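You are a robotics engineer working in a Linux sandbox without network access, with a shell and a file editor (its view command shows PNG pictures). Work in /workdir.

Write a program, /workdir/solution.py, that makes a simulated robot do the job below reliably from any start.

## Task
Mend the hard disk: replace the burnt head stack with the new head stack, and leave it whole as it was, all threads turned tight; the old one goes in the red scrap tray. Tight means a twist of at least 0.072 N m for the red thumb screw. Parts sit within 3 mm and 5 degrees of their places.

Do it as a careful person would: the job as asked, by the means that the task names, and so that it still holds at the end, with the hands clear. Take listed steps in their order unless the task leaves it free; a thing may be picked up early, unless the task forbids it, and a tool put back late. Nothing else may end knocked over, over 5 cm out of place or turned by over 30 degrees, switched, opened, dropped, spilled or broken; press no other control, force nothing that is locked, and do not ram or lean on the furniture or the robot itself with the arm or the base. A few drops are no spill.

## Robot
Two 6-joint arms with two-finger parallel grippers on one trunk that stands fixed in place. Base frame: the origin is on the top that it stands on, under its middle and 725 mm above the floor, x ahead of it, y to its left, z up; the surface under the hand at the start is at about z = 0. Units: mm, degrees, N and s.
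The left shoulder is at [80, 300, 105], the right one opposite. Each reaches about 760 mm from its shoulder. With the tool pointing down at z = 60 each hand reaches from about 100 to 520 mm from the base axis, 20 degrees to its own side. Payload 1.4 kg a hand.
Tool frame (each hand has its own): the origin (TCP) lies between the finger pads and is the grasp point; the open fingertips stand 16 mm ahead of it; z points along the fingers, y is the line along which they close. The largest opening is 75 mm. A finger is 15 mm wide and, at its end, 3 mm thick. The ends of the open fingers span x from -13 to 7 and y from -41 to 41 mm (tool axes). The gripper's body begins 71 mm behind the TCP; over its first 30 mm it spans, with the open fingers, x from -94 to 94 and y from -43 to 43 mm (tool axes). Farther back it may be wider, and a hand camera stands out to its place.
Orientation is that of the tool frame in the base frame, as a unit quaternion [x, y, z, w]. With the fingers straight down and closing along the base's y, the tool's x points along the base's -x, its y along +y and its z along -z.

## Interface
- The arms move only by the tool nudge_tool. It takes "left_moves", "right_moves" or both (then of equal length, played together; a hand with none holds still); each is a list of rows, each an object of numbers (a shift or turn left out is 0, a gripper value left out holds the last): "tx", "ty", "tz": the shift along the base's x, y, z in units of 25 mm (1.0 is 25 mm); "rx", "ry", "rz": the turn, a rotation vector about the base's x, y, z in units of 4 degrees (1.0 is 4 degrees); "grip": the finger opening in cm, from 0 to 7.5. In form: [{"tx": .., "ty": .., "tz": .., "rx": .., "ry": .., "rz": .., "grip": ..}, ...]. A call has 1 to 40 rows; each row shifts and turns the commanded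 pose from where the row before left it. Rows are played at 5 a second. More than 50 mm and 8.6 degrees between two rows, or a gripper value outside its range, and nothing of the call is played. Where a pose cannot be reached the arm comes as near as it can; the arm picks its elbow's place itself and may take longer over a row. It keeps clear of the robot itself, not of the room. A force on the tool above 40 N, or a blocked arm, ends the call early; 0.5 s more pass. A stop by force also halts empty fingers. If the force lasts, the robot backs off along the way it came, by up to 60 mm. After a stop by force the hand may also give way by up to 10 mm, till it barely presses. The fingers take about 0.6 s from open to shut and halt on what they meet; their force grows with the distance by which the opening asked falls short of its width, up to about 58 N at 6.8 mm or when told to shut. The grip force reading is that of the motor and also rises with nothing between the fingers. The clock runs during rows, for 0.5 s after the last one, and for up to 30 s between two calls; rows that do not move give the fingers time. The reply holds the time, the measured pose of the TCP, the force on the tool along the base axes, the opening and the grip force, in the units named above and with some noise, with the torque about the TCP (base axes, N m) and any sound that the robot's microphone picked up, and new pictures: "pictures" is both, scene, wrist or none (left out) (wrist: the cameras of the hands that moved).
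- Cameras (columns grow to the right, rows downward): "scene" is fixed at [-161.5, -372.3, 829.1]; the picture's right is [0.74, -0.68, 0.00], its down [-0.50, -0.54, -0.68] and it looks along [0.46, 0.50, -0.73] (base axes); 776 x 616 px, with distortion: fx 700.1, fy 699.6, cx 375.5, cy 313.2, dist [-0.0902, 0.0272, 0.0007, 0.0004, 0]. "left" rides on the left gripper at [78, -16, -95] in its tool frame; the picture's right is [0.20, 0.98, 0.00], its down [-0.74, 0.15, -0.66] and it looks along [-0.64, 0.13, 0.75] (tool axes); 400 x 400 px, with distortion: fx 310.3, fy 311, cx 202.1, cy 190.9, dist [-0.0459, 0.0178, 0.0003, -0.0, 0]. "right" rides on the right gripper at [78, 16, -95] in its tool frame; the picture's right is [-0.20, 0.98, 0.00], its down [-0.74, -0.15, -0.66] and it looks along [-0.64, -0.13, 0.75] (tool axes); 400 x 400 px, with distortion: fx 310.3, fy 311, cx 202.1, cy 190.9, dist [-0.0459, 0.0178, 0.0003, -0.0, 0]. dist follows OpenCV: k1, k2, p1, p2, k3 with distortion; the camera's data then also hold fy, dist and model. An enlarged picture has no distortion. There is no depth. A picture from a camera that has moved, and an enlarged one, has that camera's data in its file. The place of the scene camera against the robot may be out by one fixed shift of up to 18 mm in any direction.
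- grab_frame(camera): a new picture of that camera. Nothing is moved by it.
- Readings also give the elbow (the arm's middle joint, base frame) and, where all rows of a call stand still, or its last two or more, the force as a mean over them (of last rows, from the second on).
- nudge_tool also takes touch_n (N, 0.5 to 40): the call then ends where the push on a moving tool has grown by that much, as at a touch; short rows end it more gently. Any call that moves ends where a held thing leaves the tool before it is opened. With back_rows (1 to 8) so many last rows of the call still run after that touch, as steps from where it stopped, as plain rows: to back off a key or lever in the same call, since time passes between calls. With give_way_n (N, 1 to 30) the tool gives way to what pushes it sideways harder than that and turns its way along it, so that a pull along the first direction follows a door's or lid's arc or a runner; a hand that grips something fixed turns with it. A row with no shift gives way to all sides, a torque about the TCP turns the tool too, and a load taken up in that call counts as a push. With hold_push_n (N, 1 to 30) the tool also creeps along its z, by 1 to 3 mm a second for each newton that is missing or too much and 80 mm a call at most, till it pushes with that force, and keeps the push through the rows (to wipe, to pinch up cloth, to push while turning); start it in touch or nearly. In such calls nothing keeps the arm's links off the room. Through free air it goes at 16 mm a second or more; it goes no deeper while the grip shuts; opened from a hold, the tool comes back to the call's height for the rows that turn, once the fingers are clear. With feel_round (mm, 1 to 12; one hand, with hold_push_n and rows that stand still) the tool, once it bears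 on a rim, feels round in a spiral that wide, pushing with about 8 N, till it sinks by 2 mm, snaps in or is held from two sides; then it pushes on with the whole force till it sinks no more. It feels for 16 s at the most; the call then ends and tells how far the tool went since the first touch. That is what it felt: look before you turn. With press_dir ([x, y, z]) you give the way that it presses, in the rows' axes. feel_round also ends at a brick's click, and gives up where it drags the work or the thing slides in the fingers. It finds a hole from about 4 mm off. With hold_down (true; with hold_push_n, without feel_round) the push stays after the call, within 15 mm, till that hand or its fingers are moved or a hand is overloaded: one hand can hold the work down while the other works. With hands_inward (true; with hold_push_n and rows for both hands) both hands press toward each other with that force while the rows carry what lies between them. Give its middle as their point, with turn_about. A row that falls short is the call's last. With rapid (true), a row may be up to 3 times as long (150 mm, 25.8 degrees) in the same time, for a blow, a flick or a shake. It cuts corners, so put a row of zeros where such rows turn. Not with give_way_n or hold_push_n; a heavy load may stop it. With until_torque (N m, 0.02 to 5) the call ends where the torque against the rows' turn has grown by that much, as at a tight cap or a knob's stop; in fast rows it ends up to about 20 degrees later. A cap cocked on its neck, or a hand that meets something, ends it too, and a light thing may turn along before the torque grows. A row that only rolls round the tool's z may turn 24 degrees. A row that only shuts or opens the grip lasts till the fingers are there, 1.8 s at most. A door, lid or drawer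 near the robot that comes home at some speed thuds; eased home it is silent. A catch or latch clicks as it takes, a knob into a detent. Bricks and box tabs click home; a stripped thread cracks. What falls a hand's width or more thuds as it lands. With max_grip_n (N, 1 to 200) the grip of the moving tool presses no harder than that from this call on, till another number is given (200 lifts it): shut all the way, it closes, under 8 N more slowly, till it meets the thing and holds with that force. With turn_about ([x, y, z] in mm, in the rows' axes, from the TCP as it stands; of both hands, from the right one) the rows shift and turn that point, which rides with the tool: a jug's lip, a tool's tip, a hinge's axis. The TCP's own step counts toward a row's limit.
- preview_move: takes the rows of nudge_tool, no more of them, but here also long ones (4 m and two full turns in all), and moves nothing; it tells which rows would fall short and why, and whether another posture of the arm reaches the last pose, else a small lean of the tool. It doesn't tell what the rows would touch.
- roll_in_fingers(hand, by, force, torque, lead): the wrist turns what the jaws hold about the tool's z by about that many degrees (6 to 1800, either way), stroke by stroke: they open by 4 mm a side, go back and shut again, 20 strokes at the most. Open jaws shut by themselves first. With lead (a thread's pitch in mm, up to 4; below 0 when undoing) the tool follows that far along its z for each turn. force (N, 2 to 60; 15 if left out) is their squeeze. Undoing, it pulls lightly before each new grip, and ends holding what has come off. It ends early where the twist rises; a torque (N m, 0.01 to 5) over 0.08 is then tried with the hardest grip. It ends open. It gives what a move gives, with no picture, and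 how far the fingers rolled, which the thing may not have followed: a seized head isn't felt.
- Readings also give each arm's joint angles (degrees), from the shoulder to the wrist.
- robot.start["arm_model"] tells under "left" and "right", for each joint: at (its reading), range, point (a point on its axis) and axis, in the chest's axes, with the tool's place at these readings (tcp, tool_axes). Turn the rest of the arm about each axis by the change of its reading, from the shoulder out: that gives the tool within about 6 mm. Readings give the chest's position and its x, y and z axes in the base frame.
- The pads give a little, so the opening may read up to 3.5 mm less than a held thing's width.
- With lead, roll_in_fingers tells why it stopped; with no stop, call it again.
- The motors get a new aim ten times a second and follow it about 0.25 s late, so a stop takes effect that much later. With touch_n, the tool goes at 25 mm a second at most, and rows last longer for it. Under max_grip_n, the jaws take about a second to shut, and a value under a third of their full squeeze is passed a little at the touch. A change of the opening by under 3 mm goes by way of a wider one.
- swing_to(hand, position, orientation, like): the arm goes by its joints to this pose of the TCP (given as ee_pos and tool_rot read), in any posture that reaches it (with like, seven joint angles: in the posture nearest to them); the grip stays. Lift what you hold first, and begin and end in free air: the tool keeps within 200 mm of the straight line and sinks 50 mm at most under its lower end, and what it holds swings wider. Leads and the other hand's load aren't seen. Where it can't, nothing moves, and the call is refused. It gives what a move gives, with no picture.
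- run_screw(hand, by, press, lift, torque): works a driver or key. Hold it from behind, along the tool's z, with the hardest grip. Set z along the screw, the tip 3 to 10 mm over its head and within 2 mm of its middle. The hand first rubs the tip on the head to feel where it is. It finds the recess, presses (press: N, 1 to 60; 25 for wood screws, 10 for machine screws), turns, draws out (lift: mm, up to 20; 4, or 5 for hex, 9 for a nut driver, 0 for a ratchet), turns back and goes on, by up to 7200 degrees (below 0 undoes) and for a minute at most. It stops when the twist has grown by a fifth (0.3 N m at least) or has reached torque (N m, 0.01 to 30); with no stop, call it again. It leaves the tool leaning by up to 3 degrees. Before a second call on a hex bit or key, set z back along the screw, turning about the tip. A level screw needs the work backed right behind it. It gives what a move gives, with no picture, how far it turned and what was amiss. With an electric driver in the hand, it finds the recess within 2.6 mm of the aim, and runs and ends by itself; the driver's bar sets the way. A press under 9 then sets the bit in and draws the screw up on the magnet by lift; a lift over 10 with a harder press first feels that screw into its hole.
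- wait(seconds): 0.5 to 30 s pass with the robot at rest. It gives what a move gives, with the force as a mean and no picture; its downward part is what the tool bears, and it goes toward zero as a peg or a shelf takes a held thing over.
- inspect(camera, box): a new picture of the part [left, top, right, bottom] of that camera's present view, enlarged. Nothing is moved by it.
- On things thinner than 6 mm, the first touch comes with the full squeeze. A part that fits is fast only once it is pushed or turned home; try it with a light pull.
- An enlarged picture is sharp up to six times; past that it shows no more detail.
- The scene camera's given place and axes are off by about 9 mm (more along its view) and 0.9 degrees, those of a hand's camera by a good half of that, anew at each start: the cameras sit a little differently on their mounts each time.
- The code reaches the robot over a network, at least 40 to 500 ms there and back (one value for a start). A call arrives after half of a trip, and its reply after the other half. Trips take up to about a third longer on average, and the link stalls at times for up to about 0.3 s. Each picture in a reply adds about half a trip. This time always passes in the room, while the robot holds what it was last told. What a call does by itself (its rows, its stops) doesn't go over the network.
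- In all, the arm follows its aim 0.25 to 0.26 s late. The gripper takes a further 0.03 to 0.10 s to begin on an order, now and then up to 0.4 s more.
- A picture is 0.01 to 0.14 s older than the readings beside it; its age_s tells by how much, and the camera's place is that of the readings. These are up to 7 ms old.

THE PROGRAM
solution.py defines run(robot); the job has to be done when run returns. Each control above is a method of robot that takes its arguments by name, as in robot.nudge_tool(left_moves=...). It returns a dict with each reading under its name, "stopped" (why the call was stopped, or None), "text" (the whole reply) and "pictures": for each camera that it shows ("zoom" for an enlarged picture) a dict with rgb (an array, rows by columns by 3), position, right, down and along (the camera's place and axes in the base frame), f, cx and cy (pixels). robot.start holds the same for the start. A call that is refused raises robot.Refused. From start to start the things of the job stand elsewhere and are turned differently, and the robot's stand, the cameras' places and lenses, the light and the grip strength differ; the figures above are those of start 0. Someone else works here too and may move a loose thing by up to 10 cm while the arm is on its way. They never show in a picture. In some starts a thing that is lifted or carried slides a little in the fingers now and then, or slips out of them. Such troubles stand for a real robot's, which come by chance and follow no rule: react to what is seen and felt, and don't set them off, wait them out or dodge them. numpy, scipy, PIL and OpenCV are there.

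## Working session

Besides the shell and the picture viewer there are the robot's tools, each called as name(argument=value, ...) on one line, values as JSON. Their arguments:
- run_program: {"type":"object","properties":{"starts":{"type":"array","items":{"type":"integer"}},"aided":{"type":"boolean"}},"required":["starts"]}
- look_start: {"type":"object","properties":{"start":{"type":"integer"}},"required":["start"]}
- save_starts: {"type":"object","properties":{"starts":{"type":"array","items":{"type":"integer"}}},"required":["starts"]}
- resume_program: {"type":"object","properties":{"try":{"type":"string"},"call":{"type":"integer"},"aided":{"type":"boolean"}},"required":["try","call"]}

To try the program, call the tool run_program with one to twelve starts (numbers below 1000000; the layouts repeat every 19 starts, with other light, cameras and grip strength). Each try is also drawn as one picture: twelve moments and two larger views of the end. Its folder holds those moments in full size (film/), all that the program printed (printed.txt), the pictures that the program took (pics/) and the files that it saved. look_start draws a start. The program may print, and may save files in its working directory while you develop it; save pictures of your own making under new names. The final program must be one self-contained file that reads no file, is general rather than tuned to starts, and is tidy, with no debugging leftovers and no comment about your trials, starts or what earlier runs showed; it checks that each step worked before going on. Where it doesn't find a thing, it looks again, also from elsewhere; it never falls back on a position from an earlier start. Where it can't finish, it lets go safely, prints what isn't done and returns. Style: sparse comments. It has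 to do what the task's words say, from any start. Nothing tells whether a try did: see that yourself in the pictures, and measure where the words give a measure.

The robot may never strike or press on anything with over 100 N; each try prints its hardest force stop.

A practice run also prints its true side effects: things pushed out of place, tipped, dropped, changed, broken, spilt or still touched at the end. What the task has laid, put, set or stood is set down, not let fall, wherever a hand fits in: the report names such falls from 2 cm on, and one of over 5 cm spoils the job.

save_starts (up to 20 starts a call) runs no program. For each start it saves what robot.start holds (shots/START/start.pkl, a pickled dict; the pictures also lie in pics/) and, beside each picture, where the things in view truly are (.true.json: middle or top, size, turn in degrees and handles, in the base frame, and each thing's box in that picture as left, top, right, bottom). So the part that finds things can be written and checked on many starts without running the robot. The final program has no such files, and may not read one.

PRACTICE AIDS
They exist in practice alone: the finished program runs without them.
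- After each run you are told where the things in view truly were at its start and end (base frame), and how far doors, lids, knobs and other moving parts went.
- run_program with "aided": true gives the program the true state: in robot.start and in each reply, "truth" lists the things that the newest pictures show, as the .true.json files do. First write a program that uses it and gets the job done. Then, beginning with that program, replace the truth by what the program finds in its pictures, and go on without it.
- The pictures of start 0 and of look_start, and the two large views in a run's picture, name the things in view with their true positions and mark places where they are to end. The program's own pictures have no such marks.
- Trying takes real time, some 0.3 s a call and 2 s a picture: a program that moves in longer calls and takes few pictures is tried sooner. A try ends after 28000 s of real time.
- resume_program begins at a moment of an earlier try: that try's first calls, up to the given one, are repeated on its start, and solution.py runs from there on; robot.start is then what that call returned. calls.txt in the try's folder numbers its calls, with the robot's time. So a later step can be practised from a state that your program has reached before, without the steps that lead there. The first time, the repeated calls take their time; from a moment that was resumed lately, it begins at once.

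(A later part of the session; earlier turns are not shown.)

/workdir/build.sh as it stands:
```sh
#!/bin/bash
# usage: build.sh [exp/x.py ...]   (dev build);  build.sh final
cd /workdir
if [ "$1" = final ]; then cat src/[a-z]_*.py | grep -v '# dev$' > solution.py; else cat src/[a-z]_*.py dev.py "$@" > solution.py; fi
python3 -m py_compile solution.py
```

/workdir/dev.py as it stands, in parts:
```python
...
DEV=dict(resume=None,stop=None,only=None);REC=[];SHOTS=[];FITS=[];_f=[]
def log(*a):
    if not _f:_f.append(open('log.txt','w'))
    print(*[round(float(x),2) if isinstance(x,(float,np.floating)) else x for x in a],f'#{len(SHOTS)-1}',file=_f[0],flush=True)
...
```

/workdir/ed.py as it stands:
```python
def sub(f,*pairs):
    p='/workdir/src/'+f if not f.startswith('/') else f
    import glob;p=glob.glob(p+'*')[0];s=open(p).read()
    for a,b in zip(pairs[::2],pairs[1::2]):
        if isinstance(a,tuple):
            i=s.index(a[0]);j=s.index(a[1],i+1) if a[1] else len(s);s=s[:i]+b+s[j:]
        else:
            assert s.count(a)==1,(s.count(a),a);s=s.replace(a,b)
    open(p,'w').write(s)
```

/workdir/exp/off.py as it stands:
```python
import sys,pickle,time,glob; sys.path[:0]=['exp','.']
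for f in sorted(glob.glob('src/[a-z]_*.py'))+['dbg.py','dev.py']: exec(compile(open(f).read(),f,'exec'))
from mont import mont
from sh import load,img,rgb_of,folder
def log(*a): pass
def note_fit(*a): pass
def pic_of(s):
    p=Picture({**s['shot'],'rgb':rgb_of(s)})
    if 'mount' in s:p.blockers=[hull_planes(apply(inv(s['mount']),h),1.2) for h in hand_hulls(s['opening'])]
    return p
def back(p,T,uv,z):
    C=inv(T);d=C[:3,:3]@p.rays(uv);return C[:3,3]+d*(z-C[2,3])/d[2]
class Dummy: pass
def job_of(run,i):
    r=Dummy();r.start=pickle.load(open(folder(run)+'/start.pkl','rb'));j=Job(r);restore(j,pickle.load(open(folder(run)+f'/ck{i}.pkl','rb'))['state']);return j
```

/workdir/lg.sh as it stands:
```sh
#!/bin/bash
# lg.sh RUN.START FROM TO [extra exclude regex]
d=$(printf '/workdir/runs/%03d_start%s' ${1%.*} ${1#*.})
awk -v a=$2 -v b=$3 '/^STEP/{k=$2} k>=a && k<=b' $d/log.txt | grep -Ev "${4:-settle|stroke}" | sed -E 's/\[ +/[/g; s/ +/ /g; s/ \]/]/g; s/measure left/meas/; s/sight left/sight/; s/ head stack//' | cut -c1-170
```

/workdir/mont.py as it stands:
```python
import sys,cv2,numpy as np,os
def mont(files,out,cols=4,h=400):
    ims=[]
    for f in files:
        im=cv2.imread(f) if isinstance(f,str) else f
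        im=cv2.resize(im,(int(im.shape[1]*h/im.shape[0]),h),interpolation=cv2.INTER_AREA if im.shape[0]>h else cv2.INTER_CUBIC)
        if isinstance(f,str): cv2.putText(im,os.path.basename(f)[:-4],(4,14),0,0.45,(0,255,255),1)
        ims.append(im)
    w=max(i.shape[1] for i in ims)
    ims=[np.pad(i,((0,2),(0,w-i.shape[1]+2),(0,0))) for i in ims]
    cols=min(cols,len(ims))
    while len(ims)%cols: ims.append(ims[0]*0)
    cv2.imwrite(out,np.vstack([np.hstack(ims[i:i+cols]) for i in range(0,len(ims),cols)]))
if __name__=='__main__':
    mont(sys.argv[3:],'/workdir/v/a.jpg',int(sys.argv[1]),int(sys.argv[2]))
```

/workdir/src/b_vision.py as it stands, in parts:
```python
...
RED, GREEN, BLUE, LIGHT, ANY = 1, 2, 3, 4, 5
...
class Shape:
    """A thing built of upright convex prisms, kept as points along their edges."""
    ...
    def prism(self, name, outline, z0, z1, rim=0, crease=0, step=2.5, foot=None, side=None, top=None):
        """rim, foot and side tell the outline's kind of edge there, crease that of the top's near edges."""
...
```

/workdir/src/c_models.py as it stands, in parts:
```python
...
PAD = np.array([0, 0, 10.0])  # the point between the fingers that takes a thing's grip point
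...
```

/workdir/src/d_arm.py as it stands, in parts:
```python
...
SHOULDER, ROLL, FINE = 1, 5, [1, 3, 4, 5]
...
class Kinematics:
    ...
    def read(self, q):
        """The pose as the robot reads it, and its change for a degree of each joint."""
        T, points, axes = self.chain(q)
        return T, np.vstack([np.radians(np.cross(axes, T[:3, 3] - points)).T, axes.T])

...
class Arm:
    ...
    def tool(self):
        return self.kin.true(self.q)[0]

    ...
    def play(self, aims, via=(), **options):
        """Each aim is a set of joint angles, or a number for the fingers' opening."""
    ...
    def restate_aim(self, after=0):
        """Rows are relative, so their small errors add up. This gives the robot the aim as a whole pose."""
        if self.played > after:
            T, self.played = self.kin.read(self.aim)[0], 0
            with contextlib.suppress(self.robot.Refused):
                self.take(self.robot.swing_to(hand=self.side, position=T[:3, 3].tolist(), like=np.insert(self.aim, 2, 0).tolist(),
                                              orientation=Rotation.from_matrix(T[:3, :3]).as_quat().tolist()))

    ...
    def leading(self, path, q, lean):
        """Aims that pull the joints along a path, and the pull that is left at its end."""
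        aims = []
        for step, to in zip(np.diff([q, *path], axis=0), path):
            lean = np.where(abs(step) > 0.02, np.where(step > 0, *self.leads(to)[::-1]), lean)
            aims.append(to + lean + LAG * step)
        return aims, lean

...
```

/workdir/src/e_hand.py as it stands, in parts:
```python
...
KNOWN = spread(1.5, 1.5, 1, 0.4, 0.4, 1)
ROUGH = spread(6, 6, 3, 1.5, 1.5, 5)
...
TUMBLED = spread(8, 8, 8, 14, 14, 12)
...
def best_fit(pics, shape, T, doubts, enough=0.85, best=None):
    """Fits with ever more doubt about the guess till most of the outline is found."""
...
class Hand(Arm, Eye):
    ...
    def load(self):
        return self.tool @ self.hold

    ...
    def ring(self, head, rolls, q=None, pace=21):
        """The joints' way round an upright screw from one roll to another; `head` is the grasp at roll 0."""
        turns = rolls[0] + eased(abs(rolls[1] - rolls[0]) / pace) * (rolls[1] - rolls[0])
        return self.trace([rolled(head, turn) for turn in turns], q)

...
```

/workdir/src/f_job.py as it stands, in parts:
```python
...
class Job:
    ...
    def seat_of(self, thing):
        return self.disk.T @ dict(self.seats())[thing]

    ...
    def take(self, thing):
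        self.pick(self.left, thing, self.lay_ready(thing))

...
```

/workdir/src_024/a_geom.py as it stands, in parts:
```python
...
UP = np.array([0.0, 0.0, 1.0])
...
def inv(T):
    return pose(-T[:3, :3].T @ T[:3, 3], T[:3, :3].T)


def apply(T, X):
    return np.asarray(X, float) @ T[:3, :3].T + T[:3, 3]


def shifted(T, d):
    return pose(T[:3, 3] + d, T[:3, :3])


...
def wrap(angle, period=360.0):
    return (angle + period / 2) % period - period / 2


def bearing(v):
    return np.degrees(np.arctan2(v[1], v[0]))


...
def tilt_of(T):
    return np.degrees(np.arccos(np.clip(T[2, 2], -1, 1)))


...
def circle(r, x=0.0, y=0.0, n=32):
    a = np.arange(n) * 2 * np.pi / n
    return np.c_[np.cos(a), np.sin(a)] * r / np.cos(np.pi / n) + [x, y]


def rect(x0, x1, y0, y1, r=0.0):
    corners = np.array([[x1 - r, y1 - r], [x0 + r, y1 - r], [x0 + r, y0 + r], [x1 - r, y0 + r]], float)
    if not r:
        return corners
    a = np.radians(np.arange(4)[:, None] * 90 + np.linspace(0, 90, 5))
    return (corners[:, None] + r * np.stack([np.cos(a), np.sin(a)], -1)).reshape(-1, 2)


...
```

View /workdir/v/a.jpg

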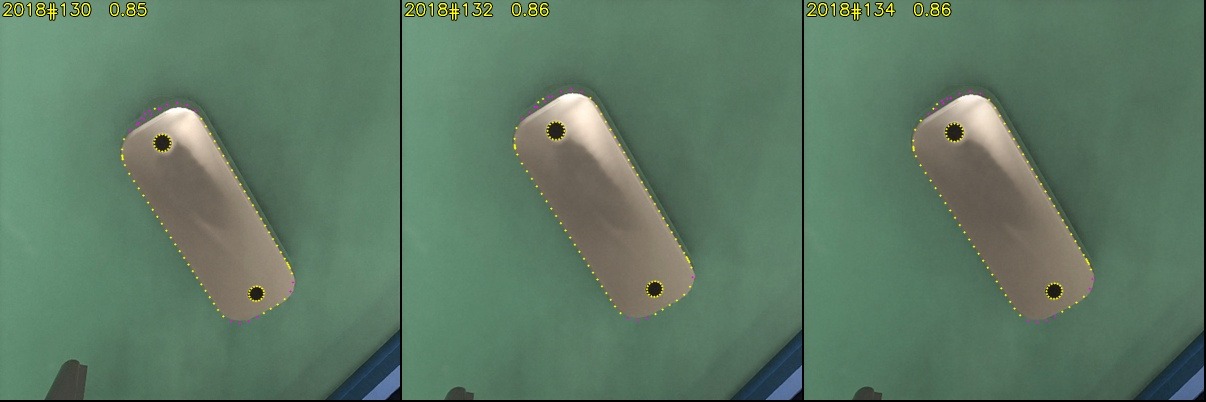

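```bash
cd /workdir && cat > exp/t_mag.py <<'E'
exec(open('exp/off.py').read())
def mg(crease,foot,side,boss=True):
    shape = Shape().prism("plate", rect(-7.85, 7.85, -20.8, 20.8, 4.75), 6.08, 10.36, ANY, crease, foot=foot, side=side, step=1.5)
    for y in (-16.55, 16.55):
        shape.prism("dot", circle(1.44, 0, y, 16), 10.6, 10.6, -LIGHT)
        shape.prism("boss", circle(3.88, 0, y, 24), -0.1, 6.08, foot=ANY*boss, side=ANY*boss, step=1.5)
    return shape
V=[mg(0,ANY,ANY),mg(ANY,ANY,ANY),mg(ANY,0,0)]
for run in ['29.2018','29.3045','29.4056','29.6058','29.8011','29.7067','29.9018']:
    D=load(run)
    print(run)
    for f in D['fits']:
        if f['names']==['boss','dot','plate']:
            s=D['shots'][f['n']];p=pic_of(s);out=[]
            for v in V:
                fit=best_fit([p],v,f['guess'],(KNOWN,ROUGH));W=s['cam']@fit.T
                fit2=best_fit([p],v,f['guess'],(TUMBLED,));W2=s['cam']@fit2.T
                out.append('%.2f z%5.1f | %.2f z%5.1f t%4.1f'%(fit.quality,W[2,3],fit2.quality,W2[2,3],tilt_of(W2)))
            print(' ',f['n'],(s['held'] or '-')[:1],'    '.join(out))
E
time python3 exp/t_mag.py
```

```text
29.2018
  103 m 0.91 z 31.8 | 0.91 z 31.9 t 0.6    0.93 z 31.8 | 0.93 z 31.9 t 0.7    0.98 z 31.8 | 0.98 z 31.9 t 0.6
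  104 m 0.93 z 26.2 | 0.93 z 26.2 t 0.4    0.95 z 26.2 | 0.95 z 26.2 t 0.5    0.99 z 26.2 | 0.99 z 26.2 t 0.5
  105 - 0.97 z  0.3 | 0.97 z  0.3 t 0.1    0.96 z  0.3 | 0.98 z  0.2 t 0.3    0.97 z  0.4 | 0.96 z  0.3 t 0.6
  130 - 0.91 z  0.7 | 0.86 z -5.6 t11.1    0.93 z  0.5 | 0.86 z -4.9 t11.4    0.98 z  0.3 | 0.96 z  0.1 t 1.0
  132 - 0.85 z -5.5 | 0.86 z -7.8 t20.0    0.87 z -5.3 | 0.80 z -6.3 t15.8    0.91 z -5.3 | 0.97 z -0.3 t 1.3
  134 - 0.87 z -5.4 | 0.87 z -7.7 t20.3    0.89 z -5.1 | 0.85 z -5.4 t12.8    0.93 z -5.1 | 0.96 z -0.2 t 1.1
29.3045
  103 m 0.92 z 31.5 | 0.93 z 31.5 t 0.4    0.95 z 31.5 | 0.95 z 31.5 t 0.6    0.99 z 31.5 | 0.99 z 31.5 t 0.6
  104 m 0.91 z 27.0 | 0.90 z 27.0 t 0.2    0.92 z 27.0 | 0.92 z 27.0 t 0.3    0.94 z 27.0 | 0.94 z 27.0 t 0.4
  105 - 0.95 z -0.0 | 0.95 z -0.1 t 0.1    0.93 z -0.0 | 0.91 z -0.2 t 0.5    0.95 z  0.0 | 0.96 z -0.1 t 0.7
  130 - 0.73 z -5.2 | 0.93 z -5.7 t16.2    0.90 z  0.3 | 0.89 z -4.8 t11.0    0.98 z  0.1 | 0.98 z -0.6 t 1.0
  132 - 0.95 z -6.1 | 0.94 z -5.8 t10.8    0.97 z -5.7 | 0.91 z -4.2 t10.3    0.95 z -5.6 | 0.95 z -1.3 t 1.8
  134 - 0.94 z -6.1 | 0.94 z -6.2 t10.7    0.96 z -5.7 | 0.91 z -4.3 t10.0    0.95 z -5.4 | 0.95 z -1.4 t 1.6
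29.4056
  105 m 0.93 z 30.7 | 0.93 z 30.6 t 0.4    0.95 z 30.7 | 0.95 z 30.7 t 0.5    1.00 z 30.7 | 1.00 z 30.6 t 0.5
  106 m 0.90 z 26.5 | 0.90 z 26.5 t 0.2    0.91 z 26.5 | 0.91 z 26.5 t 0.3    1.00 z 26.5 | 1.00 z 26.5 t 0.3
  107 - 0.97 z  0.3 | 0.98 z  0.2 t 0.1    0.98 z  0.3 | 0.98 z  0.2 t 0.2    0.98 z  0.3 | 0.98 z  0.2 t 0.3
  133 - 0.77 z -5.8 | 0.93 z -7.4 t12.3    0.92 z  0.7 | 0.87 z -4.0 t11.1    0.98 z  0.4 | 0.97 z  0.6 t 1.2
  135 - 0.93 z -7.0 | 0.94 z -6.8 t11.4    0.91 z -6.6 | 0.89 z -4.2 t10.2    0.89 z -6.6 | 0.96 z -0.7 t 0.9
  137 - 0.90 z -6.8 | 0.93 z -7.2 t11.5    0.87 z -6.3 | 0.87 z -3.9 t10.7    0.89 z -6.2 | 1.00 z -0.2 t 0.9
29.6058
  95 m 0.92 z 30.8 | 0.43 z 34.1 t22.8    0.94 z 30.8 | 0.35 z 26.4 t36.6    0.99 z 30.8 | 0.99 z 30.8 t 0.2
  96 m 0.94 z 25.3 | 0.94 z 25.3 t 0.3    0.95 z 25.3 | 0.95 z 25.3 t 0.4    0.98 z 25.3 | 0.97 z 25.3 t 0.4
  97 - 0.94 z  0.4 | 0.95 z  0.4 t 0.1    0.93 z  0.4 | 0.96 z  0.3 t 0.3    0.94 z  0.4 | 0.94 z  0.4 t 0.5
  121 - 0.93 z  0.9 | 0.88 z -7.2 t13.2    0.92 z  0.6 | 0.89 z -5.6 t13.1    0.95 z  0.3 | 0.96 z  0.3 t 1.3
  123 - 0.89 z -6.1 | 0.90 z -5.9 t12.2    0.91 z -5.8 | 0.91 z -5.0 t12.1    0.92 z -5.7 | 0.96 z -1.6 t 2.4
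  125 - 0.88 z -6.2 | 0.87 z -6.0 t18.2    0.91 z -5.8 | 0.92 z -5.4 t13.1    0.92 z -5.6 | 0.97 z -1.6 t 2.5
29.8011
  103 m 0.94 z 31.5 | 0.94 z 31.5 t 0.1    0.93 z 31.5 | 0.93 z 31.5 t 0.2    0.98 z 31.5 | 0.98 z 31.5 t 0.2
  104 m 0.89 z 25.3 | 0.89 z 25.3 t 0.3    0.91 z 25.3 | 0.91 z 25.4 t 0.4    1.00 z 25.3 | 1.00 z 25.3 t 0.4
  105 - 0.94 z -0.4 | 0.60 z-11.5 t11.6    0.94 z -0.4 | 0.94 z -0.6 t 0.2    0.91 z -0.3 | 0.90 z -0.4 t 0.2
  130 - 0.92 z  0.8 | 0.91 z -6.1 t20.4    0.94 z  0.7 | 0.93 z -6.3 t15.5    0.99 z  0.5 | 0.99 z  0.4 t 0.9
  132 - 0.94 z -5.3 | 0.93 z -4.8 t14.9    0.95 z -5.3 | 0.96 z -4.7 t13.4    0.95 z -5.3 | 0.96 z -1.6 t 2.2
  134 - 0.93 z -5.7 | 0.93 z -5.7 t13.6    0.95 z -5.5 | 0.95 z -5.2 t13.9    0.95 z -5.4 | 0.97 z -1.8 t 2.5
29.7067
  94 m 0.97 z 32.3 | 0.97 z 32.3 t 0.2    0.98 z 32.3 | 0.55 z 15.3 t16.3    0.99 z 32.3 | 0.99 z 32.3 t 0.3
  95 m 0.93 z 24.6 | 0.93 z 24.6 t 0.7    0.94 z 24.6 | 0.94 z 24.6 t 0.7    0.98 z 24.6 | 0.98 z 24.6 t 0.8
  96 - 0.93 z  0.5 | 0.94 z  0.4 t 0.1    0.93 z  0.5 | 0.95 z  0.3 t 0.5    0.96 z  0.5 | 0.95 z  0.4 t 0.6
  120 - 0.88 z -2.7 | 0.89 z -2.5 t 5.6    0.93 z  1.0 | 0.91 z -2.4 t 5.6    0.99 z  0.4 | 0.98 z  0.0 t 1.6
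  121 - 0.97 z  0.7 | 0.97 z  0.7 t 0.3    0.98 z  0.7 | 0.98 z  0.6 t 0.6    0.98 z  0.7 | 0.98 z  0.7 t 0.7
  122 - 0.97 z  0.5 | 0.98 z  0.6 t 0.2    0.96 z  0.5 | 0.96 z  0.5 t 0.2    0.97 z  0.5 | 0.97 z  0.5 t 0.6
  123 - 0.92 z  0.7 | 0.94 z  0.7 t 0.3    0.94 z  0.7 | 0.95 z  0.7 t 0.3    0.98 z  0.7 | 0.64 z-20.7 t30.6
  124 m 0.96 z 19.7 | 0.96 z 19.7 t 0.3    0.97 z 19.7 | 0.97 z 19.7 t 0.3    1.00 z 19.7 | 1.00 z 19.7 t 0.4
  125 m 0.95 z 35.0 | 0.47 z 35.7 t 5.7    0.95 z 35.0 | 0.42 z 21.1 t20.7    0.99 z 35.0 | 0.45 z 38.3 t27.7
  127 m 0.90 z 25.4 | 0.48 z 18.1 t23.4    0.92 z 25.4 | 0.92 z 25.4 t 0.8    0.97 z 25.4 | 0.48 z 28.5 t13.4
  129 m 0.93 z 18.9 | 0.63 z  6.8 t38.1    0.95 z 18.9 | 0.95 z 18.9 t 0.1    0.98 z 18.9 | 0.46 z  6.7 t25.7
  131 - 0.94 z 18.3 | 0.93 z 18.3 t 0.1    0.94 z 18.2 | 0.95 z 18.2 t 0.4    0.95 z 18.3 | 0.95 z 18.3 t 0.4
29.9018
  102 m 0.93 z 32.0 | 0.92 z 32.0 t 0.3    0.93 z 32.0 | 0.50 z 20.5 t15.3    0.98 z 32.0 | 0.98 z 32.0 t 0.4
  103 m 0.91 z 24.9 | 0.91 z 24.8 t 0.4    0.93 z 24.9 | 0.93 z 24.9 t 0.4    0.99 z 24.9 | 0.99 z 24.8 t 0.4
  104 - 0.95 z -0.2 | 0.95 z -0.3 t 0.1    0.91 z -0.2 | 0.91 z -0.3 t 0.1    0.88 z -0.1 | 0.94 z -0.3 t 0.7
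  128 - 0.89 z  0.5 | 0.91 z -7.0 t17.5    0.92 z  0.4 | 0.88 z -6.3 t17.1    0.97 z  0.2 | 0.96 z -3.9 t 5.2
  129 - 0.15 z  3.1 | 0.47 z 11.8 t 6.4    0.31 z  3.6 | 0.67 z  9.5 t35.0    0.27 z  6.9 | 0.24 z  0.9 t20.1
  130 - 0.07 z  2.5 | 0.10 z  9.9 t 5.3    0.00 z  0.0 | 0.16 z  7.4 t46.5    0.00 z -0.0 | 0.52 z 18.0 t11.2
  132 - 0.43 z -1.0 | 0.66 z-11.4 t 8.4    0.46 z -0.3 | 0.53 z-15.1 t20.3    0.45 z  0.1 | 0.36 z-11.7 t28.9
  133 - 0.61 z-14.7 | 0.57 z 12.5 t13.5    0.65 z  0.1 | 0.66 z 19.2 t26.0    0.64 z -6.3 | 0.48 z 17.5 t32.5
  134 - 0.42 z  3.0 | 0.56 z -9.1 t34.4    0.32 z  0.1 | 0.52 z -3.7 t31.3    0.35 z -0.1 | 0.32 z-24.6 t37.6
  135 - 0.47 z -0.7 | 0.64 z -7.3 t12.4    0.39 z -1.2 | 0.35 z -7.0 t42.5    0.42 z  0.3 | 0.50 z -7.7 t21.4
  136 - 0.30 z -0.5 | 0.69 z -8.3 t12.8    0.30 z -0.6 | 0.30 z-12.1 t35.6    0.28 z -3.9 | 0.46 z -6.8 t38.7
  143 - 0.50 z  0.0 | 0.55 z  2.8 t10.6    0.58 z -0.0 | 0.59 z -0.7 t18.9    0.66 z -0.2 | 0.55 z-13.4 t32.2
  144 - 0.49 z  0.2 | 0.50 z -9.4 t18.8    0.44 z  0.4 | 0.38 z -2.3 t20.1    0.49 z  0.3 | 0.44 z  6.0 t14.7
  145 - 0.66 z  0.1 | 0.73 z -0.4 t 7.1    0.72 z -0.1 | 0.40 z -6.3 t19.9    0.79 z  1.4 | 0.39 z -9.5 t39.4
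  146 - 0.42 z  0.9 | 0.47 z -0.7 t32.2    0.41 z  0.6 | 0.51 z  1.0 t13.6    0.52 z  0.9 | 0.52 z  0.8 t 9.9
  147 - 0.62 z -0.9 | 0.57 z -5.0 t15.7    0.45 z  0.2 | 0.60 z-10.1 t15.6    0.52 z  0.1 | 0.65 z -3.1 t15.5
  148 - 0.36 z  0.5 | 0.33 z  7.9 t52.1    0.37 z  2.1 | 0.35 z  3.0 t31.9    0.43 z  2.8 | 0.33 z  6.1 t23.8
  150 - 0.39 z  3.6 | 0.38 z  1.6 t34.7    0.37 z  0.0 | 0.34 z  2.6 t32.2    0.36 z -0.2 | 0.40 z -0.3 t27.6
  151 - 0.38 z -1.5 | 0.26 z  2.6 t26.3    0.35 z -1.3 | 0.42 z -7.9 t25.0    0.25 z  0.3 | 0.27 z  0.3 t14.2
  152 - 0.26 z -3.0 | 0.22 z-24.5 t18.7    0.32 z -0.8 | 0.31 z-12.7 t12.3    0.25 z  1.0 | 0.36 z 12.0 t29.2
  153 - 0.38 z -6.9 | 0.35 z -6.6 t25.9    0.37 z  0.7 | 0.35 z -9.5 t45.1    0.37 z -0.0 | 0.41 z 11.4 t 4.1
  154 - 0.29 z  0.1 | 0.44 z -1.3 t29.2    0.28 z -0.6 | 0.28 z  3.1 t22.6    0.42 z  2.9 | 0.38 z  2.3 t18.6
  156 - 0.41 z  0.2 | 0.47 z-12.6 t 8.3    0.44 z -0.5 | 0.41 z -3.4 t21.5    0.48 z -3.6 | 0.42 z -2.3 t13.6
  157 - 0.38 z -0.4 | 0.38 z  4.3 t 3.9    0.46 z  3.0 | 0.53 z -4.1 t29.3    0.47 z  1.8 | 0.55 z -3.5 t15.1
  158 - 0.36 z  0.4 | 0.41 z -3.2 t 5.6    0.47 z -1.6 | 0.39 z -9.3 t14.7    0.42 z  1.1 | 0.43 z -0.6 t 4.6
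  159 - 0.00 z  0.0 | 0.00 z  0.0 t 0.0    0.00 z  0.0 | 0.00 z  0.0 t 0.0    0.00 z  0.0 | 0.00 z  0.0 t 0.0
  160 - 0.00 z  0.0 | 0.00 z  0.3 t 0.6    0.00 z  0.0 | 0.00 z  0.3 t 0.6    0.00 z  0.0 | 0.00 z  0.0 t 0.0
  162 - 0.54 z -1.0 | 0.64 z-11.9 t 7.5    0.41 z  5.4 | 0.40 z  7.9 t10.0    0.52 z  5.8 | 0.54 z  8.2 t10.7
  163 - 0.42 z  3.1 | 0.36 z-30.6 t41.0    0.45 z -0.2 | 0.39 z  6.2 t28.2    0.41 z -6.6 | 0.34 z 11.3 t23.3
  164 - 0.54 z -4.1 | 0.60 z-11.1 t11.0    0.40 z  3.8 | 0.61 z-21.0 t17.5    0.50 z  4.4 | 0.54 z  1.5 t14.4
  165 - 0.00 z  0.0 | 0.00 z  0.0 t 0.0    0.00 z  0.0 | 0.00 z  0.0 t 0.0    0.00 z  0.0 | 0.00 z  0.0 t 0.0
  166 - 0.29 z  0.2 | 0.31 z -5.3 t12.5    0.47 z  3.6 | 0.41 z 22.5 t15.4    0.26 z  0.0 | 0.36 z -1.1 t22.7
  168 - 0.46 z -0.3 | 0.60 z -1.6 t20.2    0.41 z -0.3 | 0.63 z -9.8 t22.7    0.48 z -0.1 | 0.60 z  9.6 t 3.1
  169 - 0.51 z -1.0 | 0.55 z-12.9 t 8.8    0.46 z  2.1 | 0.54 z-12.9 t16.6    0.50 z  3.1 | 0.27 z  6.9 t48.7
  170 - 0.28 z  0.4 | 0.51 z -8.7 t24.3    0.39 z  0.5 | 0.33 z -2.1 t48.6    0.46 z -3.2 | 0.51 z -8.0 t23.9
  171 - 0.58 z -0.0 | 0.60 z -5.7 t 6.7    0.40 z  0.5 | 0.42 z -1.7 t 8.0    0.45 z -0.7 | 0.63 z  5.7 t19.1
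  172 - 0.51 z -1.2 | 0.52 z -8.2 t 9.6    0.47 z  0.7 | 0.56 z 18.1 t 7.9    0.48 z -7.3 | 0.37 z 14.3 t50.9
  174 - 0.41 z -0.2 | 0.39 z-21.8 t17.2    0.37 z -1.1 | 0.36 z -4.9 t33.8    0.26 z -1.0 | 0.38 z -2.5 t38.6
  175 - 0.37 z  6.1 | 0.49 z-14.5 t28.4    0.29 z  0.1 | 0.31 z -5.9 t41.4    0.22 z -0.3 | 0.56 z -9.4 t22.0
  176 - 0.32 z -1.2 | 0.30 z-14.9 t31.7    0.35 z -1.4 | 0.37 z  5.8 t64.8    0.36 z -3.4 | 0.38 z 12.7 t60.8
  177 - 0.39 z -1.0 | 0.35 z-11.1 t38.1    0.38 z -0.2 | 0.31 z -8.0 t51.0    0.40 z -4.1 | 0.49 z -3.9 t17.5
  178 - 0.28 z  0.3 | 0.43 z -8.6 t45.3    0.35 z  0.1 | 0.51 z  9.1 t55.6    0.29 z  0.0 | 0.48 z  2.8 t71.3
  180 - 0.01 z  0.1 | 0.01 z  0.4 t 0.5    0.02 z -0.1 | 0.02 z -1.2 t 3.3    0.01 z -0.1 | 0.06 z  0.1 t 6.1
  181 - 0.16 z  3.5 | 0.39 z  9.5 t48.2    0.38 z -0.9 | 0.32 z  9.1 t64.1    0.26 z -0.9 | 0.17 z  8.7 t20.2
  182 - 0.66 z  7.2 | 0.62 z  9.1 t 7.0    0.29 z  0.9 | 0.49 z  2.3 t37.1    0.22 z  1.0 | 0.20 z  5.6 t21.1
  183 - 0.30 z -0.0 | 0.34 z -1.1 t 3.2    0.35 z -1.5 | 0.42 z 16.5 t 9.9    0.23 z -1.0 | 0.56 z-21.0 t25.3
  184 - 0.20 z -1.4 | 0.13 z  5.2 t16.4    0.18 z -0.8 | 0.23 z 11.0 t29.3    0.16 z -0.6 | 0.09 z  1.8 t13.2
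  186 - 0.56 z-11.2 | 0.53 z  1.3 t25.1    0.42 z  0.4 | 0.36 z -1.3 t32.5    0.51 z  2.3 | 0.58 z-12.2 t16.5
  187 - 0.40 z -0.2 | 0.71 z -5.7 t 9.5    0.37 z -0.2 | 0.35 z-10.2 t44.6    0.21 z -0.5 | 0.40 z  7.9 t21.4
  188 - 0.36 z -0.7 | 0.33 z  2.1 t30.8    0.36 z -0.2 | 0.38 z  4.2 t 6.8    0.32 z -0.2 | 0.39 z-10.0 t11.4
  189 - 0.50 z -0.3 | 0.75 z-10.2 t29.2    0.49 z -0.6 | 0.69 z-18.4 t17.7    0.58 z -0.5 | 0.72 z -7.6 t 8.5
  190 - 0.21 z -0.0 | 0.54 z-11.5 t21.9    0.26 z  2.3 | 0.54 z-13.4 t29.5    0.26 z  1.1 | 0.55 z -7.3 t21.0
  191 - 0.55 z -6.4 | 0.55 z -6.8 t19.0    0.48 z -8.2 | 0.97 z  3.4 t56.4    0.37 z -6.0 | 1.00 z  3.5 t56.4
  193 - 1.00 z  3.4 | 0.99 z  3.2 t57.3    1.00 z  3.4 | 1.00 z  3.4 t57.7    1.00 z  3.4 | 0.98 z  3.0 t53.7
  194 - 0.97 z  3.2 | 0.98 z  2.8 t53.7    0.98 z  3.1 | 0.98 z  2.8 t54.2    1.00 z  3.1 | 1.00 z  2.9 t54.6
  195 - 1.00 z  3.1 | 0.99 z  2.8 t53.9    1.00 z  3.0 | 0.99 z  2.9 t54.5    1.00 z  3.0 | 1.00 z  2.9 t55.1
  196 m 0.99 z 23.7 | 0.99 z 23.5 t55.5    0.98 z 23.7 | 0.98 z 23.6 t55.8    0.99 z 23.7 | 0.99 z 23.6 t55.0
  197 m 0.89 z 25.6 | 0.66 z 23.2 t 7.8    0.94 z 25.3 | 0.93 z 24.8 t 0.9    1.00 z 25.4 | 1.00 z 25.5 t 1.5
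  198 - 0.92 z  0.3 | 0.80 z -1.1 t10.7    0.95 z -0.0 | 0.96 z -1.5 t 5.3    1.00 z  0.0 | 1.00 z  0.1 t 1.6
  199 - 0.87 z  0.2 | 0.92 z -0.4 t 1.3    0.89 z  0.1 | 0.95 z -0.5 t 1.3    0.96 z  0.3 | 0.98 z -0.9 t 1.9
  200 - 0.96 z -0.1 | 0.97 z -0.0 t 0.3    0.97 z -0.1 | 0.97 z -0.1 t 0.2    0.98 z -0.1 | 0.98 z -0.1 t 0.1
  201 - 0.96 z -0.1 | 0.96 z -0.0 t 0.4    0.96 z -0.1 | 0.96 z -0.1 t 0.2    0.99 z -0.1 | 0.46 z-17.6 t 2.4
  202 - 0.95 z -0.0 | 0.95 z -0.0 t 0.4    0.96 z -0.1 | 0.96 z -0.1 t 0.2    0.98 z -0.1 | 0.98 z -0.1 t 0.4
  203 m 0.85 z 19.8 | 0.44 z 23.6 t10.9    0.96 z 19.9 | 0.42 z 13.2 t26.9    0.98 z 19.8 | 0.57 z 16.4 t20.3
  204 m 0.91 z 34.5 | 0.89 z 34.5 t 0.5    0.92 z 34.5 | 0.91 z 34.5 t 0.6    0.97 z 34.5 | 0.97 z 34.5 t 0.6
  206 m 0.89 z 24.7 | 0.89 z 24.7 t 0.7    0.91 z 24.7 | 0.92 z 24.7 t 0.5    0.97 z 24.7 | 0.96 z 24.7 t 0.4
  208 m 0.87 z 17.9 | 0.39 z 18.6 t25.0    0.90 z 18.0 | 0.45 z 18.0 t12.6    0.96 z 17.9 | 0.45 z 17.0 t11.9
  210 - 0.91 z 18.2 | 0.92 z 18.2 t 0.2    0.89 z 18.2 | 0.89 z 18.2 t 0.5    0.90 z 18.2 | 0.90 z 18.2 t 0.6
real	1m10.364s
user	2m8.450s
sys	0m1.910s
```

```bash
cd /workdir && python3 sh.py 4 330 29.9018 128p 129p 131p 189p 191p 193p 194p 196p; ./lg.sh 29.9018 11 11 "settle|meas|stroke" | cut -c1-130 | head -40; ls runs/029_start9018 runs/029_start9018/film
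```

```text
STEP 11 fit the magnet calls 409 clock None #127
FAIL fit the magnet the magnet is not seen where it was #129
 spot magnet [(0.78, [207.0, 78.0]), (0.74, [189.0, 85.0]), (0.73, [198.0, 79.0]), (0.68, [189.0, 21.0]), (0.66, [197.0, 46.0])] #
 spot magnet [(0.79, [189.0, 85.0]), (0.78, [206.0, 16.0]), (0.77, [219.0, 32.0]), (0.71, [324.0, 15.0]), (0.69, [57.0, 390.0])] #
 spot magnet [(0.7, [206.0, 28.0]), (0.69, [212.0, 14.0]), (0.64, [200.0, 65.0]), (0.62, [236.0, 55.0]), (0.61, [226.0, 35.0])] #1
 spot magnet [(0.52, [286.0, 260.0]), (0.51, [286.0, 247.0]), (0.49, [296.0, 219.0]), (0.49, [325.0, 357.0]), (0.42, [317.0, 359.0
 spot magnet [(0.5, [450.0, 220.0]), (0.49, [404.0, 208.0]), (0.49, [465.0, 215.0]), (0.48, [454.0, 360.0]), (0.45, [357.0, 259.0]
 spot magnet [(0.58, [335.0, 89.0]), (0.57, [451.0, 172.0]), (0.55, [335.0, 98.0]), (0.54, [466.0, 185.0]), (0.53, [451.0, 173.0])
 spot magnet [(0.75, [257.0, 90.0]), (0.68, [212.0, 94.0]), (0.68, [244.0, 88.0]), (0.66, [262.0, 91.0]), (0.64, [332.0, 93.0])] #
 spot magnet [(0.52, [202.0, 223.0]), (0.52, [190.0, 85.0]), (0.47, [183.0, 85.0]), (0.47, [194.0, 170.0]), (0.46, [202.0, 166.0])
 spot magnet [(0.75, [208.0, 78.0]), (0.74, [196.0, 88.0]), (0.72, [200.0, 80.0]), (0.66, [118.0, 11.0]), (0.65, [198.0, 54.0])] #
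ways 3 [1.42, 2.06, 2.5] #191
place left [0. 0. 10. -37.42 0. 176.07] to [135. 75.] 94.78 #192
 close magnet 40.7 52.1 [0.03 -0.34 10.32] #195
 hold magnet 0.99 81 [0.03 -0.22 -0.43 -0.09 -0.25 0.18] 40.7 #196
 hold magnet 0.93 76 [-0.03 -0. -0. -0.01 0.04 -0.01] 40.7 #197
 down [0.28 -1.11 -0.42] #197
 close magnet 40.7 52.2 [0.28 -0.14 11.2] #202
 hold magnet 0.85 94 [-0.07 -0.01 -0.09 0.02 0.01 -0.] 40.7 #203
 hold magnet 0.91 101 [0.05 -0. -0.02 -0. -0.26 0.08] 40.7 #204
 sight 0.87 191 [0.01 -0.67 0.27 -0. 0.16 -0.11] #205
 hold magnet 0.89 99 [0.07 0.02 0.07 -0.02 0.18 -0.04] 40.7 #206
 sight 0.84 213 [-0.43 -0.06 -0.31 0.08 0.22 -0.09] #207
 *** heard: snap #207
 peck [0. 0. 0.] [0.36 0.01 0.33 0.44 -0.32 -0.06] -4.67 #207
 hold magnet 0.87 97 [-0.07 -0.01 -0.02 -0.04 0.01 -0.03] 40.7 #208
 home [0.09 0.08 -0.03 -0. -0.05 -0.14] #208
 push 4 [0.38 0.09 -0.35 0.05 -0.08 -0.09] #208
 push 8 [0.29 0.45 -0.71 0.06 -0.12 -0.16] #208
 push 12 [0.41 0.61 -1.07 0.1 -0.22 -0.18] #208
 sight 0.88 164 [-0.04 0.13 -0.5 -0.02 -0.04 0.17] #209
seated magnet [0.41 -0.03 0.21 -0.04 -0.1 0.09] #210
runs/029_start9018:
calls.txt
ck0.pkl
ck1.pkl
ck10.pkl
ck11.pkl
ck12.pkl
ck13.pkl
ck14.pkl
ck15.pkl
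ck16.pkl
ck2.pkl
ck3.pkl
ck4.pkl
ck5.pkl
ck6.pkl
ck7.pkl
ck8.pkl
ck9.pkl
film
film.png
log.txt
pics
printed.txt
rec.pkl
solution.py
start.pkl

runs/029_start9018/film:
00_0s.png
01_57s.png
02_95s.png
03_173s.png
04_283s.png
05_405s.png
06_631s.png
07_818s.png
08_1014s.png
09_1255s.png
10_1474s.png
11_1806s.png
```

View /workdir/v/a.jpg

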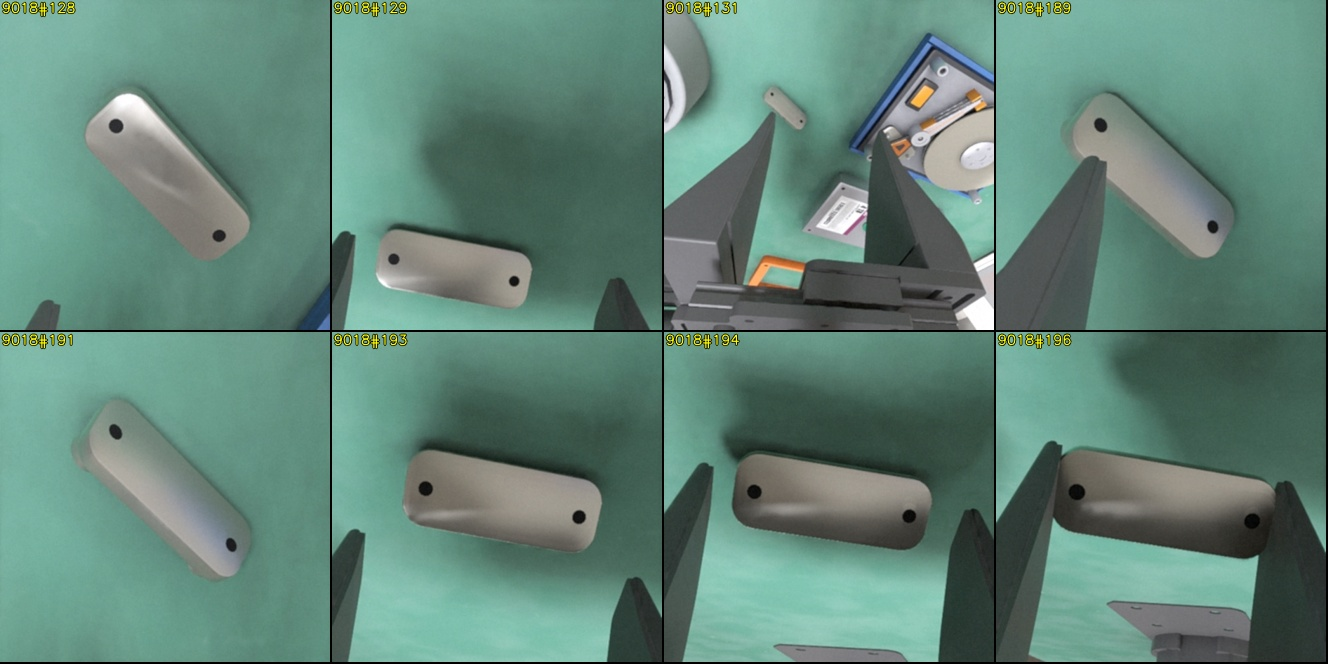

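```bash
cd /workdir && cat > exp/t_slip.py <<'E'
import sys,glob,pickle,re,numpy as np
np.set_printoptions(precision=1,suppress=True)
for d in sorted(glob.glob('runs/%03d_*'%int(sys.argv[1]))):
    try: R=pickle.load(open(d+'/rec.pkl','rb'))['rec']
    except Exception: continue
    for i,(k,kw,o) in enumerate(R):
        if o.get('stopped'):
            rows=kw.get('left_moves') or kw.get('right_moves') or []
            prev=next(p[2] for p in R[i-1::-1] if 'left_opening' in p[2])
            print(d[5:],'call',i+1,len(rows),'rows',[(j+1,r['grip']) for j,r in enumerate(rows) if 'grip' in r],kw.get('max_grip_n'),prev['left_ee_pos'],prev['left_opening'],'->',o['left_ee_pos'],o['left_opening'],o['left_grasp_force'])
            print('    ',[l[:200] for l in o['text'].split('\n') if not re.match('(left|right|chest)',l)])
E
python3 exp/t_slip.py 29; python3 exp/t_slip.py 28; ./lg.sh 29.10004 14 14 "settle|sight" | head -70
```

```text
029_start10004 call 593 30 rows [(1, 0.0), (15, 2.8)] 14 [326.6, -50.5, 51.6] 28.2 -> [323.1, -62.1, 55.1] 0.0 39.3
     ['clock: 1436.7', 'stopped in row 12 (left hand): the held thing left the tool; the commanded pose is now the measured one']
029_start10004 call 604 30 rows [(1, 0.0), (15, 2.8)] 14 [327.2, -50.8, 52.9] 28.0 -> [325.1, -62.1, 57.0] 0.0 39.1
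     ['clock: 1458.4', 'stopped in row 11 (left hand): the held thing left the tool; the commanded pose is now the measured one']
029_start10004 call 614 30 rows [(1, 0.0), (15, 2.8)] 14 [328.0, -50.7, 52.4] 28.0 -> [328.3, -63.4, 54.9] 0.0 39.9
     ['clock: 1478.5', 'stopped in row 11 (left hand): the held thing left the tool; the commanded pose is now the measured one']
029_start4056 call 246 18 rows [] None [306.3, 42.3, 73.3] 16.8 -> [319.4, -74.8, 72.6] 0.0 42.0
     ['clock: 604.4', 'stopped in row 12 (left hand): the held thing left the tool; the commanded pose is now the measured one']
029_start5012 call 522 31 rows [(1, 0.0), (16, 2.8)] 14 [195.8, 46.7, 50.3] 27.7 -> [183.6, 44.4, 51.8] 0.4 0.0
     ['clock: 1154.8', 'stopped in row 14 (left hand): the held thing left the tool; the commanded pose is now the measured one']
STEP 14 fit and tighten screw 2 calls 543 clock 1279.2 #162
 span (np.int64(-115), np.int64(110)) #162
 meas screw 2 0.88 140 [-1.53 -0.45 0.16 0.08 -0.06 0.] #163
 meas screw 2 0.89 141 [-0.01 0.18 0.02 0.03 0.01 0.] #164
 meas screw 2 0.9 143 [0.12 0.16 0.3 0.04 -0.08 0.] #165
 close screw 2 13.6 30.7 [-0.71 0.21 15.54] #165
 hold screw 2 0.92 110 [0.2 0.12 0.1 -0.03 -0.26 0.02] 13.6 #166
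 hold screw 2 0.91 109 [-0.03 -0.02 -0.06 -0.09 0.17 0.03] 13.6 #167
 hold screw 2 0.91 109 [0.02 -0. -0.01 -0.03 -0.01 0.01] 13.6 #169
 peck [0. 0. 0.] [0.07 0.28 0.32 0.61 0.24 0.2] -4.38 #170
 hold screw 2 0.75 91 [-0.15 -0.05 0.12 -0.03 -0.08 0.01] 13.6 #171
 home [-0.63 0.05 0.26 -0.07 0.05 -0.03] #171
 meas screw 2 0.89 141 [-0.26 -0.23 -0.26 0.25 -0.07 0.] #173
 rise screw 2 [-0.26 -0.24 2.76] 3.02 #173
 stroke [-0.63 0.07 1.22] #173
 stroke [-1.45 -0.3 1.29] #173
 stroke [-0.94 -0.22 0.15] #173
 stroke [-0.47 0.07 -0.42] #173
 stroke [0.19 -0.09 0.07] #173
 stroke [-0.42 0.84 -0.32] #173
 stroke [-0.28 -0.61 -0.17] #173
 stroke [-0.43 -0.37 0.32] #173
 stroke [-0.41 0.33 -0.11] #173
 stroke [1. -1.26 -0.31] #173
 stroke [0.03 0.46 0.03] #173
 *** stopped stopped in row 12 (left hand): the held thing left the tool; the commanded pose is now the measured one #173
FAIL fit and tighten screw 2 stopped in row 12 (left hand): the held thing left the tool; the commanded pose is now the measured one #173
 span (np.int64(-115), np.int64(110)) #173
 meas screw 2 0.91 144 [-0.01 0.23 -0.27 0.26 0.1 0.] #176
 rise screw 2 [-0.01 0.23 -0.27] 0.0 #176
 *** stopped stopped in row 11 (left hand): the held thing left the tool; the commanded pose is now the measured one #176
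FAIL fit and tighten screw 2 stopped in row 11 (left hand): the held thing left the tool; the commanded pose is now the measured one #176
 span (np.int64(-115), np.int64(110)) #176
 meas screw 2 0.89 141 [-0.04 0.15 -0.29 0.28 0.1 0.] #179
 rise screw 2 [-0.04 0.15 -0.29] 0.0 #179
 *** stopped stopped in row 11 (left hand): the held thing left the tool; the commanded pose is now the measured one #179
FAIL fit and tighten screw 2 stopped in row 11 (left hand): the held thing left the tool; the commanded pose is now the measured one #179
END clock 1493.6 cpu 48.94 #179
```

```bash
cd /workdir && cat > exp/t_walk.py <<'E'
exec(open('exp/off.py').read())
for run,step,calls in (('29.10004',14,(593,604,614)),('29.5012',13,(522,))):
    j=job_of(run,step);R=load(run)['rec'];h=j.left;t=j.screws[step-13]
    for c in calls:
        h.take(R[c-1][2]);print(run,c,apply(inv(h.tool),j.seat_of(t)[:3,3]+16*UP),h.q)
R=load('29.10004')['rec'];j=job_of('29.10004',14);h=j.left;t=j.screws[1]
for c in range(578,616):
    k,kw,o=R[c-1]
    if 'left_ee_pos' in o:
        h.take(o);print(c,k,len(kw.get('left_moves',[])),apply(h.tool,PAD)-j.seat_of(t)[:3,3]-16*UP,h.q,h.opening)
E
python3 exp/t_walk.py; grep -l until_torque exp/*.py src_*/*.py
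```

```text
29.10004 593 [13.88  3.4   8.37] [ 56.88  39.46  66.6   65.07  86.81 -46.11]
29.10004 604 [13.84  2.53 10.3 ] [ 56.5   39.92  65.41  65.3   87.3  -41.3 ]
29.10004 614 [14.12  2.94  8.34] [ 55.76  40.75  64.5   63.77  89.41 -25.51]
29.5012 522 [13.52  1.79  8.23] [ 65.52   5.47 114.47  58.1   77.89 -74.3 ]
579 nudge_tool 30 [-1.94 -0.97  4.04] [ 51.69  36.93  70.31  73.69 101.2  108.2 ] 27.8
580 nudge_tool 30 [-2.32 -1.    3.83] [ 51.81  36.91  70.38  73.68 101.2  108.3 ] 28.0
581 nudge_tool 30 [-1.92 -0.98  2.4 ] [ 51.76  36.99  70.58  73.39 101.22 108.3 ] 27.8
582 swing_to 0 [-2.06 -0.84  2.43] [ 51.76  37.    70.56  73.46 101.21 108.31] 27.8
583 nudge_tool 30 [-1.7  -0.89  1.52] [ 51.68  37.19  70.45  73.45 101.21 108.21] 27.8
584 nudge_tool 30 [-1.04 -1.04  1.69] [ 51.67  37.12  70.51  73.3  101.31 108.3 ] 27.9
585 nudge_tool 30 [-1.65 -0.11  0.97] [ 51.66  37.02  70.83  73.22 101.32 108.3 ] 27.8
586 swing_to 0 [-2.21  0.45  0.86] [ 51.67  36.97  70.93  73.29 101.31 108.2 ] 27.8
587 nudge_tool 30 [-1.16 -1.29  0.86] [ 51.77  37.3   70.41  73.31 101.31 108.2 ] 27.8
588 nudge_tool 30 [-1.3  -1.05  1.05] [ 51.76  37.26  70.43  73.39 101.32 108.3 ] 28.0
589 nudge_tool 30 [-1.49 -0.52  0.29] [ 51.69  37.13  70.81  73.1  101.3  108.1 ] 27.8
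590 swing_to 0 [-1.56 -0.54  0.54] [ 51.7   37.09  70.81  73.11 101.3  108.1 ] 27.8
591 nudge_tool 30 [-0.08 -2.12 -0.17] [ 51.69  37.75  69.89  73.46 101.3  108.21] 28.1
592 nudge_tool 30 [-1.22 -0.49  0.02] [ 51.63  37.25  70.66  73.19 101.29 108.1 ] 28.2
593 nudge_tool 30 [ -4.77 -12.07   0.94] [ 56.88  39.46  66.6   65.07  86.81 -46.11] 0.0
594 swing_to 0 [ -6.86 -12.57   1.75] [ 56.82  39.41  66.49  65.08  86.49 -43.7 ] 0.0
595 nudge_tool 1 [ -6.18 -13.07   1.63] [ 56.82  39.42  66.5   65.08  86.29 -45.3 ] 6.0
596 nudge_tool 11 [ -6.04 -14.12  23.95] [ 56.81  39.23  61.72  69.7   86.19 -45.4 ] 6.0
597 nudge_tool 1 [ -5.99 -14.27  23.82] [ 56.82  39.3   61.64  69.74  86.19 -45.39] 28.0
598 nudge_tool 19 [-1.6  -0.67 15.37] [ 51.73  37.7   66.4   77.6  101.49 108.3 ] 28.0
600 nudge_tool 7 [-0.64 -0.78  1.53] [ 51.67  37.01  70.69  73.09 101.51 108.2 ] 28.0
603 nudge_tool 4 [-0.67 -0.93  1.32] [ 51.69  37.09  70.62  73.13 101.5  108.2 ] 28.0
604 nudge_tool 30 [ -2.56 -12.15   2.87] [ 56.5   39.92  65.41  65.3   87.3  -41.3 ] 0.0
605 swing_to 0 [ -5.23 -12.59   4.07] [ 56.55  39.94  65.1   65.57  87.18 -38.5 ] 0.0
606 nudge_tool 1 [ -5.83 -12.5    4.03] [ 56.51  39.94  65.11  65.88  86.59 -40.4 ] 6.0
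607 nudge_tool 11 [ -5.43 -13.31  23.7 ] [ 56.53  40.27  60.07  70.59  86.69 -40.4 ] 6.0
608 nudge_tool 1 [ -5.62 -13.47  23.96] [ 56.56  40.22  60.09  70.57  86.68 -40.4 ] 28.0
609 nudge_tool 19 [-0.86 -1.28 17.46] [ 51.63  37.48  66.3   77.51 101.29 108.2 ] 28.0
611 nudge_tool 7 [ 0.07 -0.75  0.9 ] [ 51.52  37.23  70.5   73.18 101.29 108.3 ] 28.0
614 nudge_tool 30 [  1.11 -13.44   1.06] [ 55.76  40.75  64.5   63.77  89.41 -25.51] 0.0
615 swing_to 0 [  1.41 -14.59   1.17] [ 55.67  40.77  64.43  63.45  89.61 -23.7 ] 0.0
```

```bash
cd /workdir && python3 - <<'E'
from ed import sub
sub('c_','6.08, 10.36, ANY, step=1.5)','6.08, 10.36, ANY, ANY, step=1.5, foot=0, side=0)')
E
cat > exp/r_tq.py <<'E'
DEV.update(resume=('029_start10004',14),stop=16)
def stroke(self, head, rolls, force, bias):
    self.restate_aim(100)
    out = self.ring(shifted(head, -UP), rolls)
    turning, lean = self.leading(out, self.q, self.aim - self.q)
    try:
        self.play([0, *turning, out[-1]+lean], out[:-2], max_grip_n=force, until_torque=0.05)
        log('   lag',abs(self.aim - self.q)[ROLL],apply(inv(self.tool),apply(head,PAD)),self.reply['left_ft_torque'])
    except Failure as f: log('   at',self.q[ROLL],apply(inv(self.tool),apply(head,PAD)))
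    now = wrap(bearing(self.tool[:3, 1]) - bearing(head[:3, 1]))
    back = self.ring(shifted(head, bias), (now,rolls[0]))
    returning, lean = self.leading(back, self.q, self.aim-self.q)
    self.play([28, *returning, back[-1] + lean], back[:-2])
Hand.stroke=stroke
E
./build.sh exp/r_tq.py
```

```text
(no output)
```

resume_program(try="029_start10004", call=543)

```text
start 10004: the program ran to its end; ended at 1693 s after 151 calls; force stops 0; side effects: none; picture: runs/030_start10004/film.png
truly, at the start (base frame, mm): new head stack middle [412.0, -51.0, 7.0], turned -128.0 degrees; hard disk cover middle [260.0, 0.0, 32.0], turned -90.0 degrees; red thumb screw middle [194.0, 44.0, 34.0], turned -90.0 degrees; red thumb screw middle [326.0, 43.0, 34.0], turned -90.0 degrees; red thumb screw middle [194.0, -43.0, 34.0], turned -90.0 degrees; red thumb screw middle [326.0, -44.0, 34.0], turned -90.0 degrees; red scrap tray top [395.0, 160.0, 4.0], turned -90.0 degrees; slim laptop drive middle [415.0, -350.0, 23.0], turned -90.0 degrees; drive rest middle [415.0, -350.0, 9.0], turned -90.0 degrees; red scrap tray middle [395.0, 160.0, 12.0], turned -90.0 degrees; yellow shock pad middle [410.0, -445.0, 3.0], turned -96.0 degrees; orange sealing frame middle [252.0, -355.0, 7.0], turned -88.0 degrees; screw holder middle [290.0, 165.0, 6.0], turned -90.0 degrees; head stack stand middle [208.0, 165.0, 12.0], turned -90.0 degrees; bridge board middle [390.0, -520.0, 8.0], turned -85.0 degrees; hard disk leaflet middle [570.0, -62.0, 133.0], turned -89.0 degrees
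truly, at the end (base frame, mm): hard disk cover middle [260.0, 0.0, 32.0], turned -90.0 degrees; red thumb screw middle [289.0, 212.0, 15.0], turned -1.0 degrees; red thumb screw middle [194.0, -43.0, 34.0], turned 4.0 degrees; burnt head stack middle [394.0, 155.0, 11.0], turned -69.0 degrees; red scrap tray top [395.0, 160.0, 4.0], turned -90.0 degrees; hard disk body middle [260.0, 0.0, 17.0], turned -90.0 degrees; rugged case shell middle [260.0, -520.0, 23.0], turned -90.0 degrees; bridge board middle [390.0, -520.0, 8.0], turned -85.0 degrees; yellow shock pad middle [410.0, -445.0, 3.0], turned -96.0 degrees; rugged case lid middle [252.0, -685.0, 6.0], turned -92.0 degrees; head stack stand middle [208.0, 165.0, 12.0], turned -90.0 degrees; orange sealing frame middle [252.0, -355.0, 7.0], turned -88.0 degrees; slim laptop drive middle [415.0, -350.0, 23.0], turned -90.0 degrees; screw holder middle [289.0, 165.0, 6.0], turned -90.0 degrees; portable drive leaflet middle [584.0, -520.0, 133.0], turned -90.0 degrees; red scrap tray middle [395.0, 160.0, 12.0], turned -90.0 degrees
```

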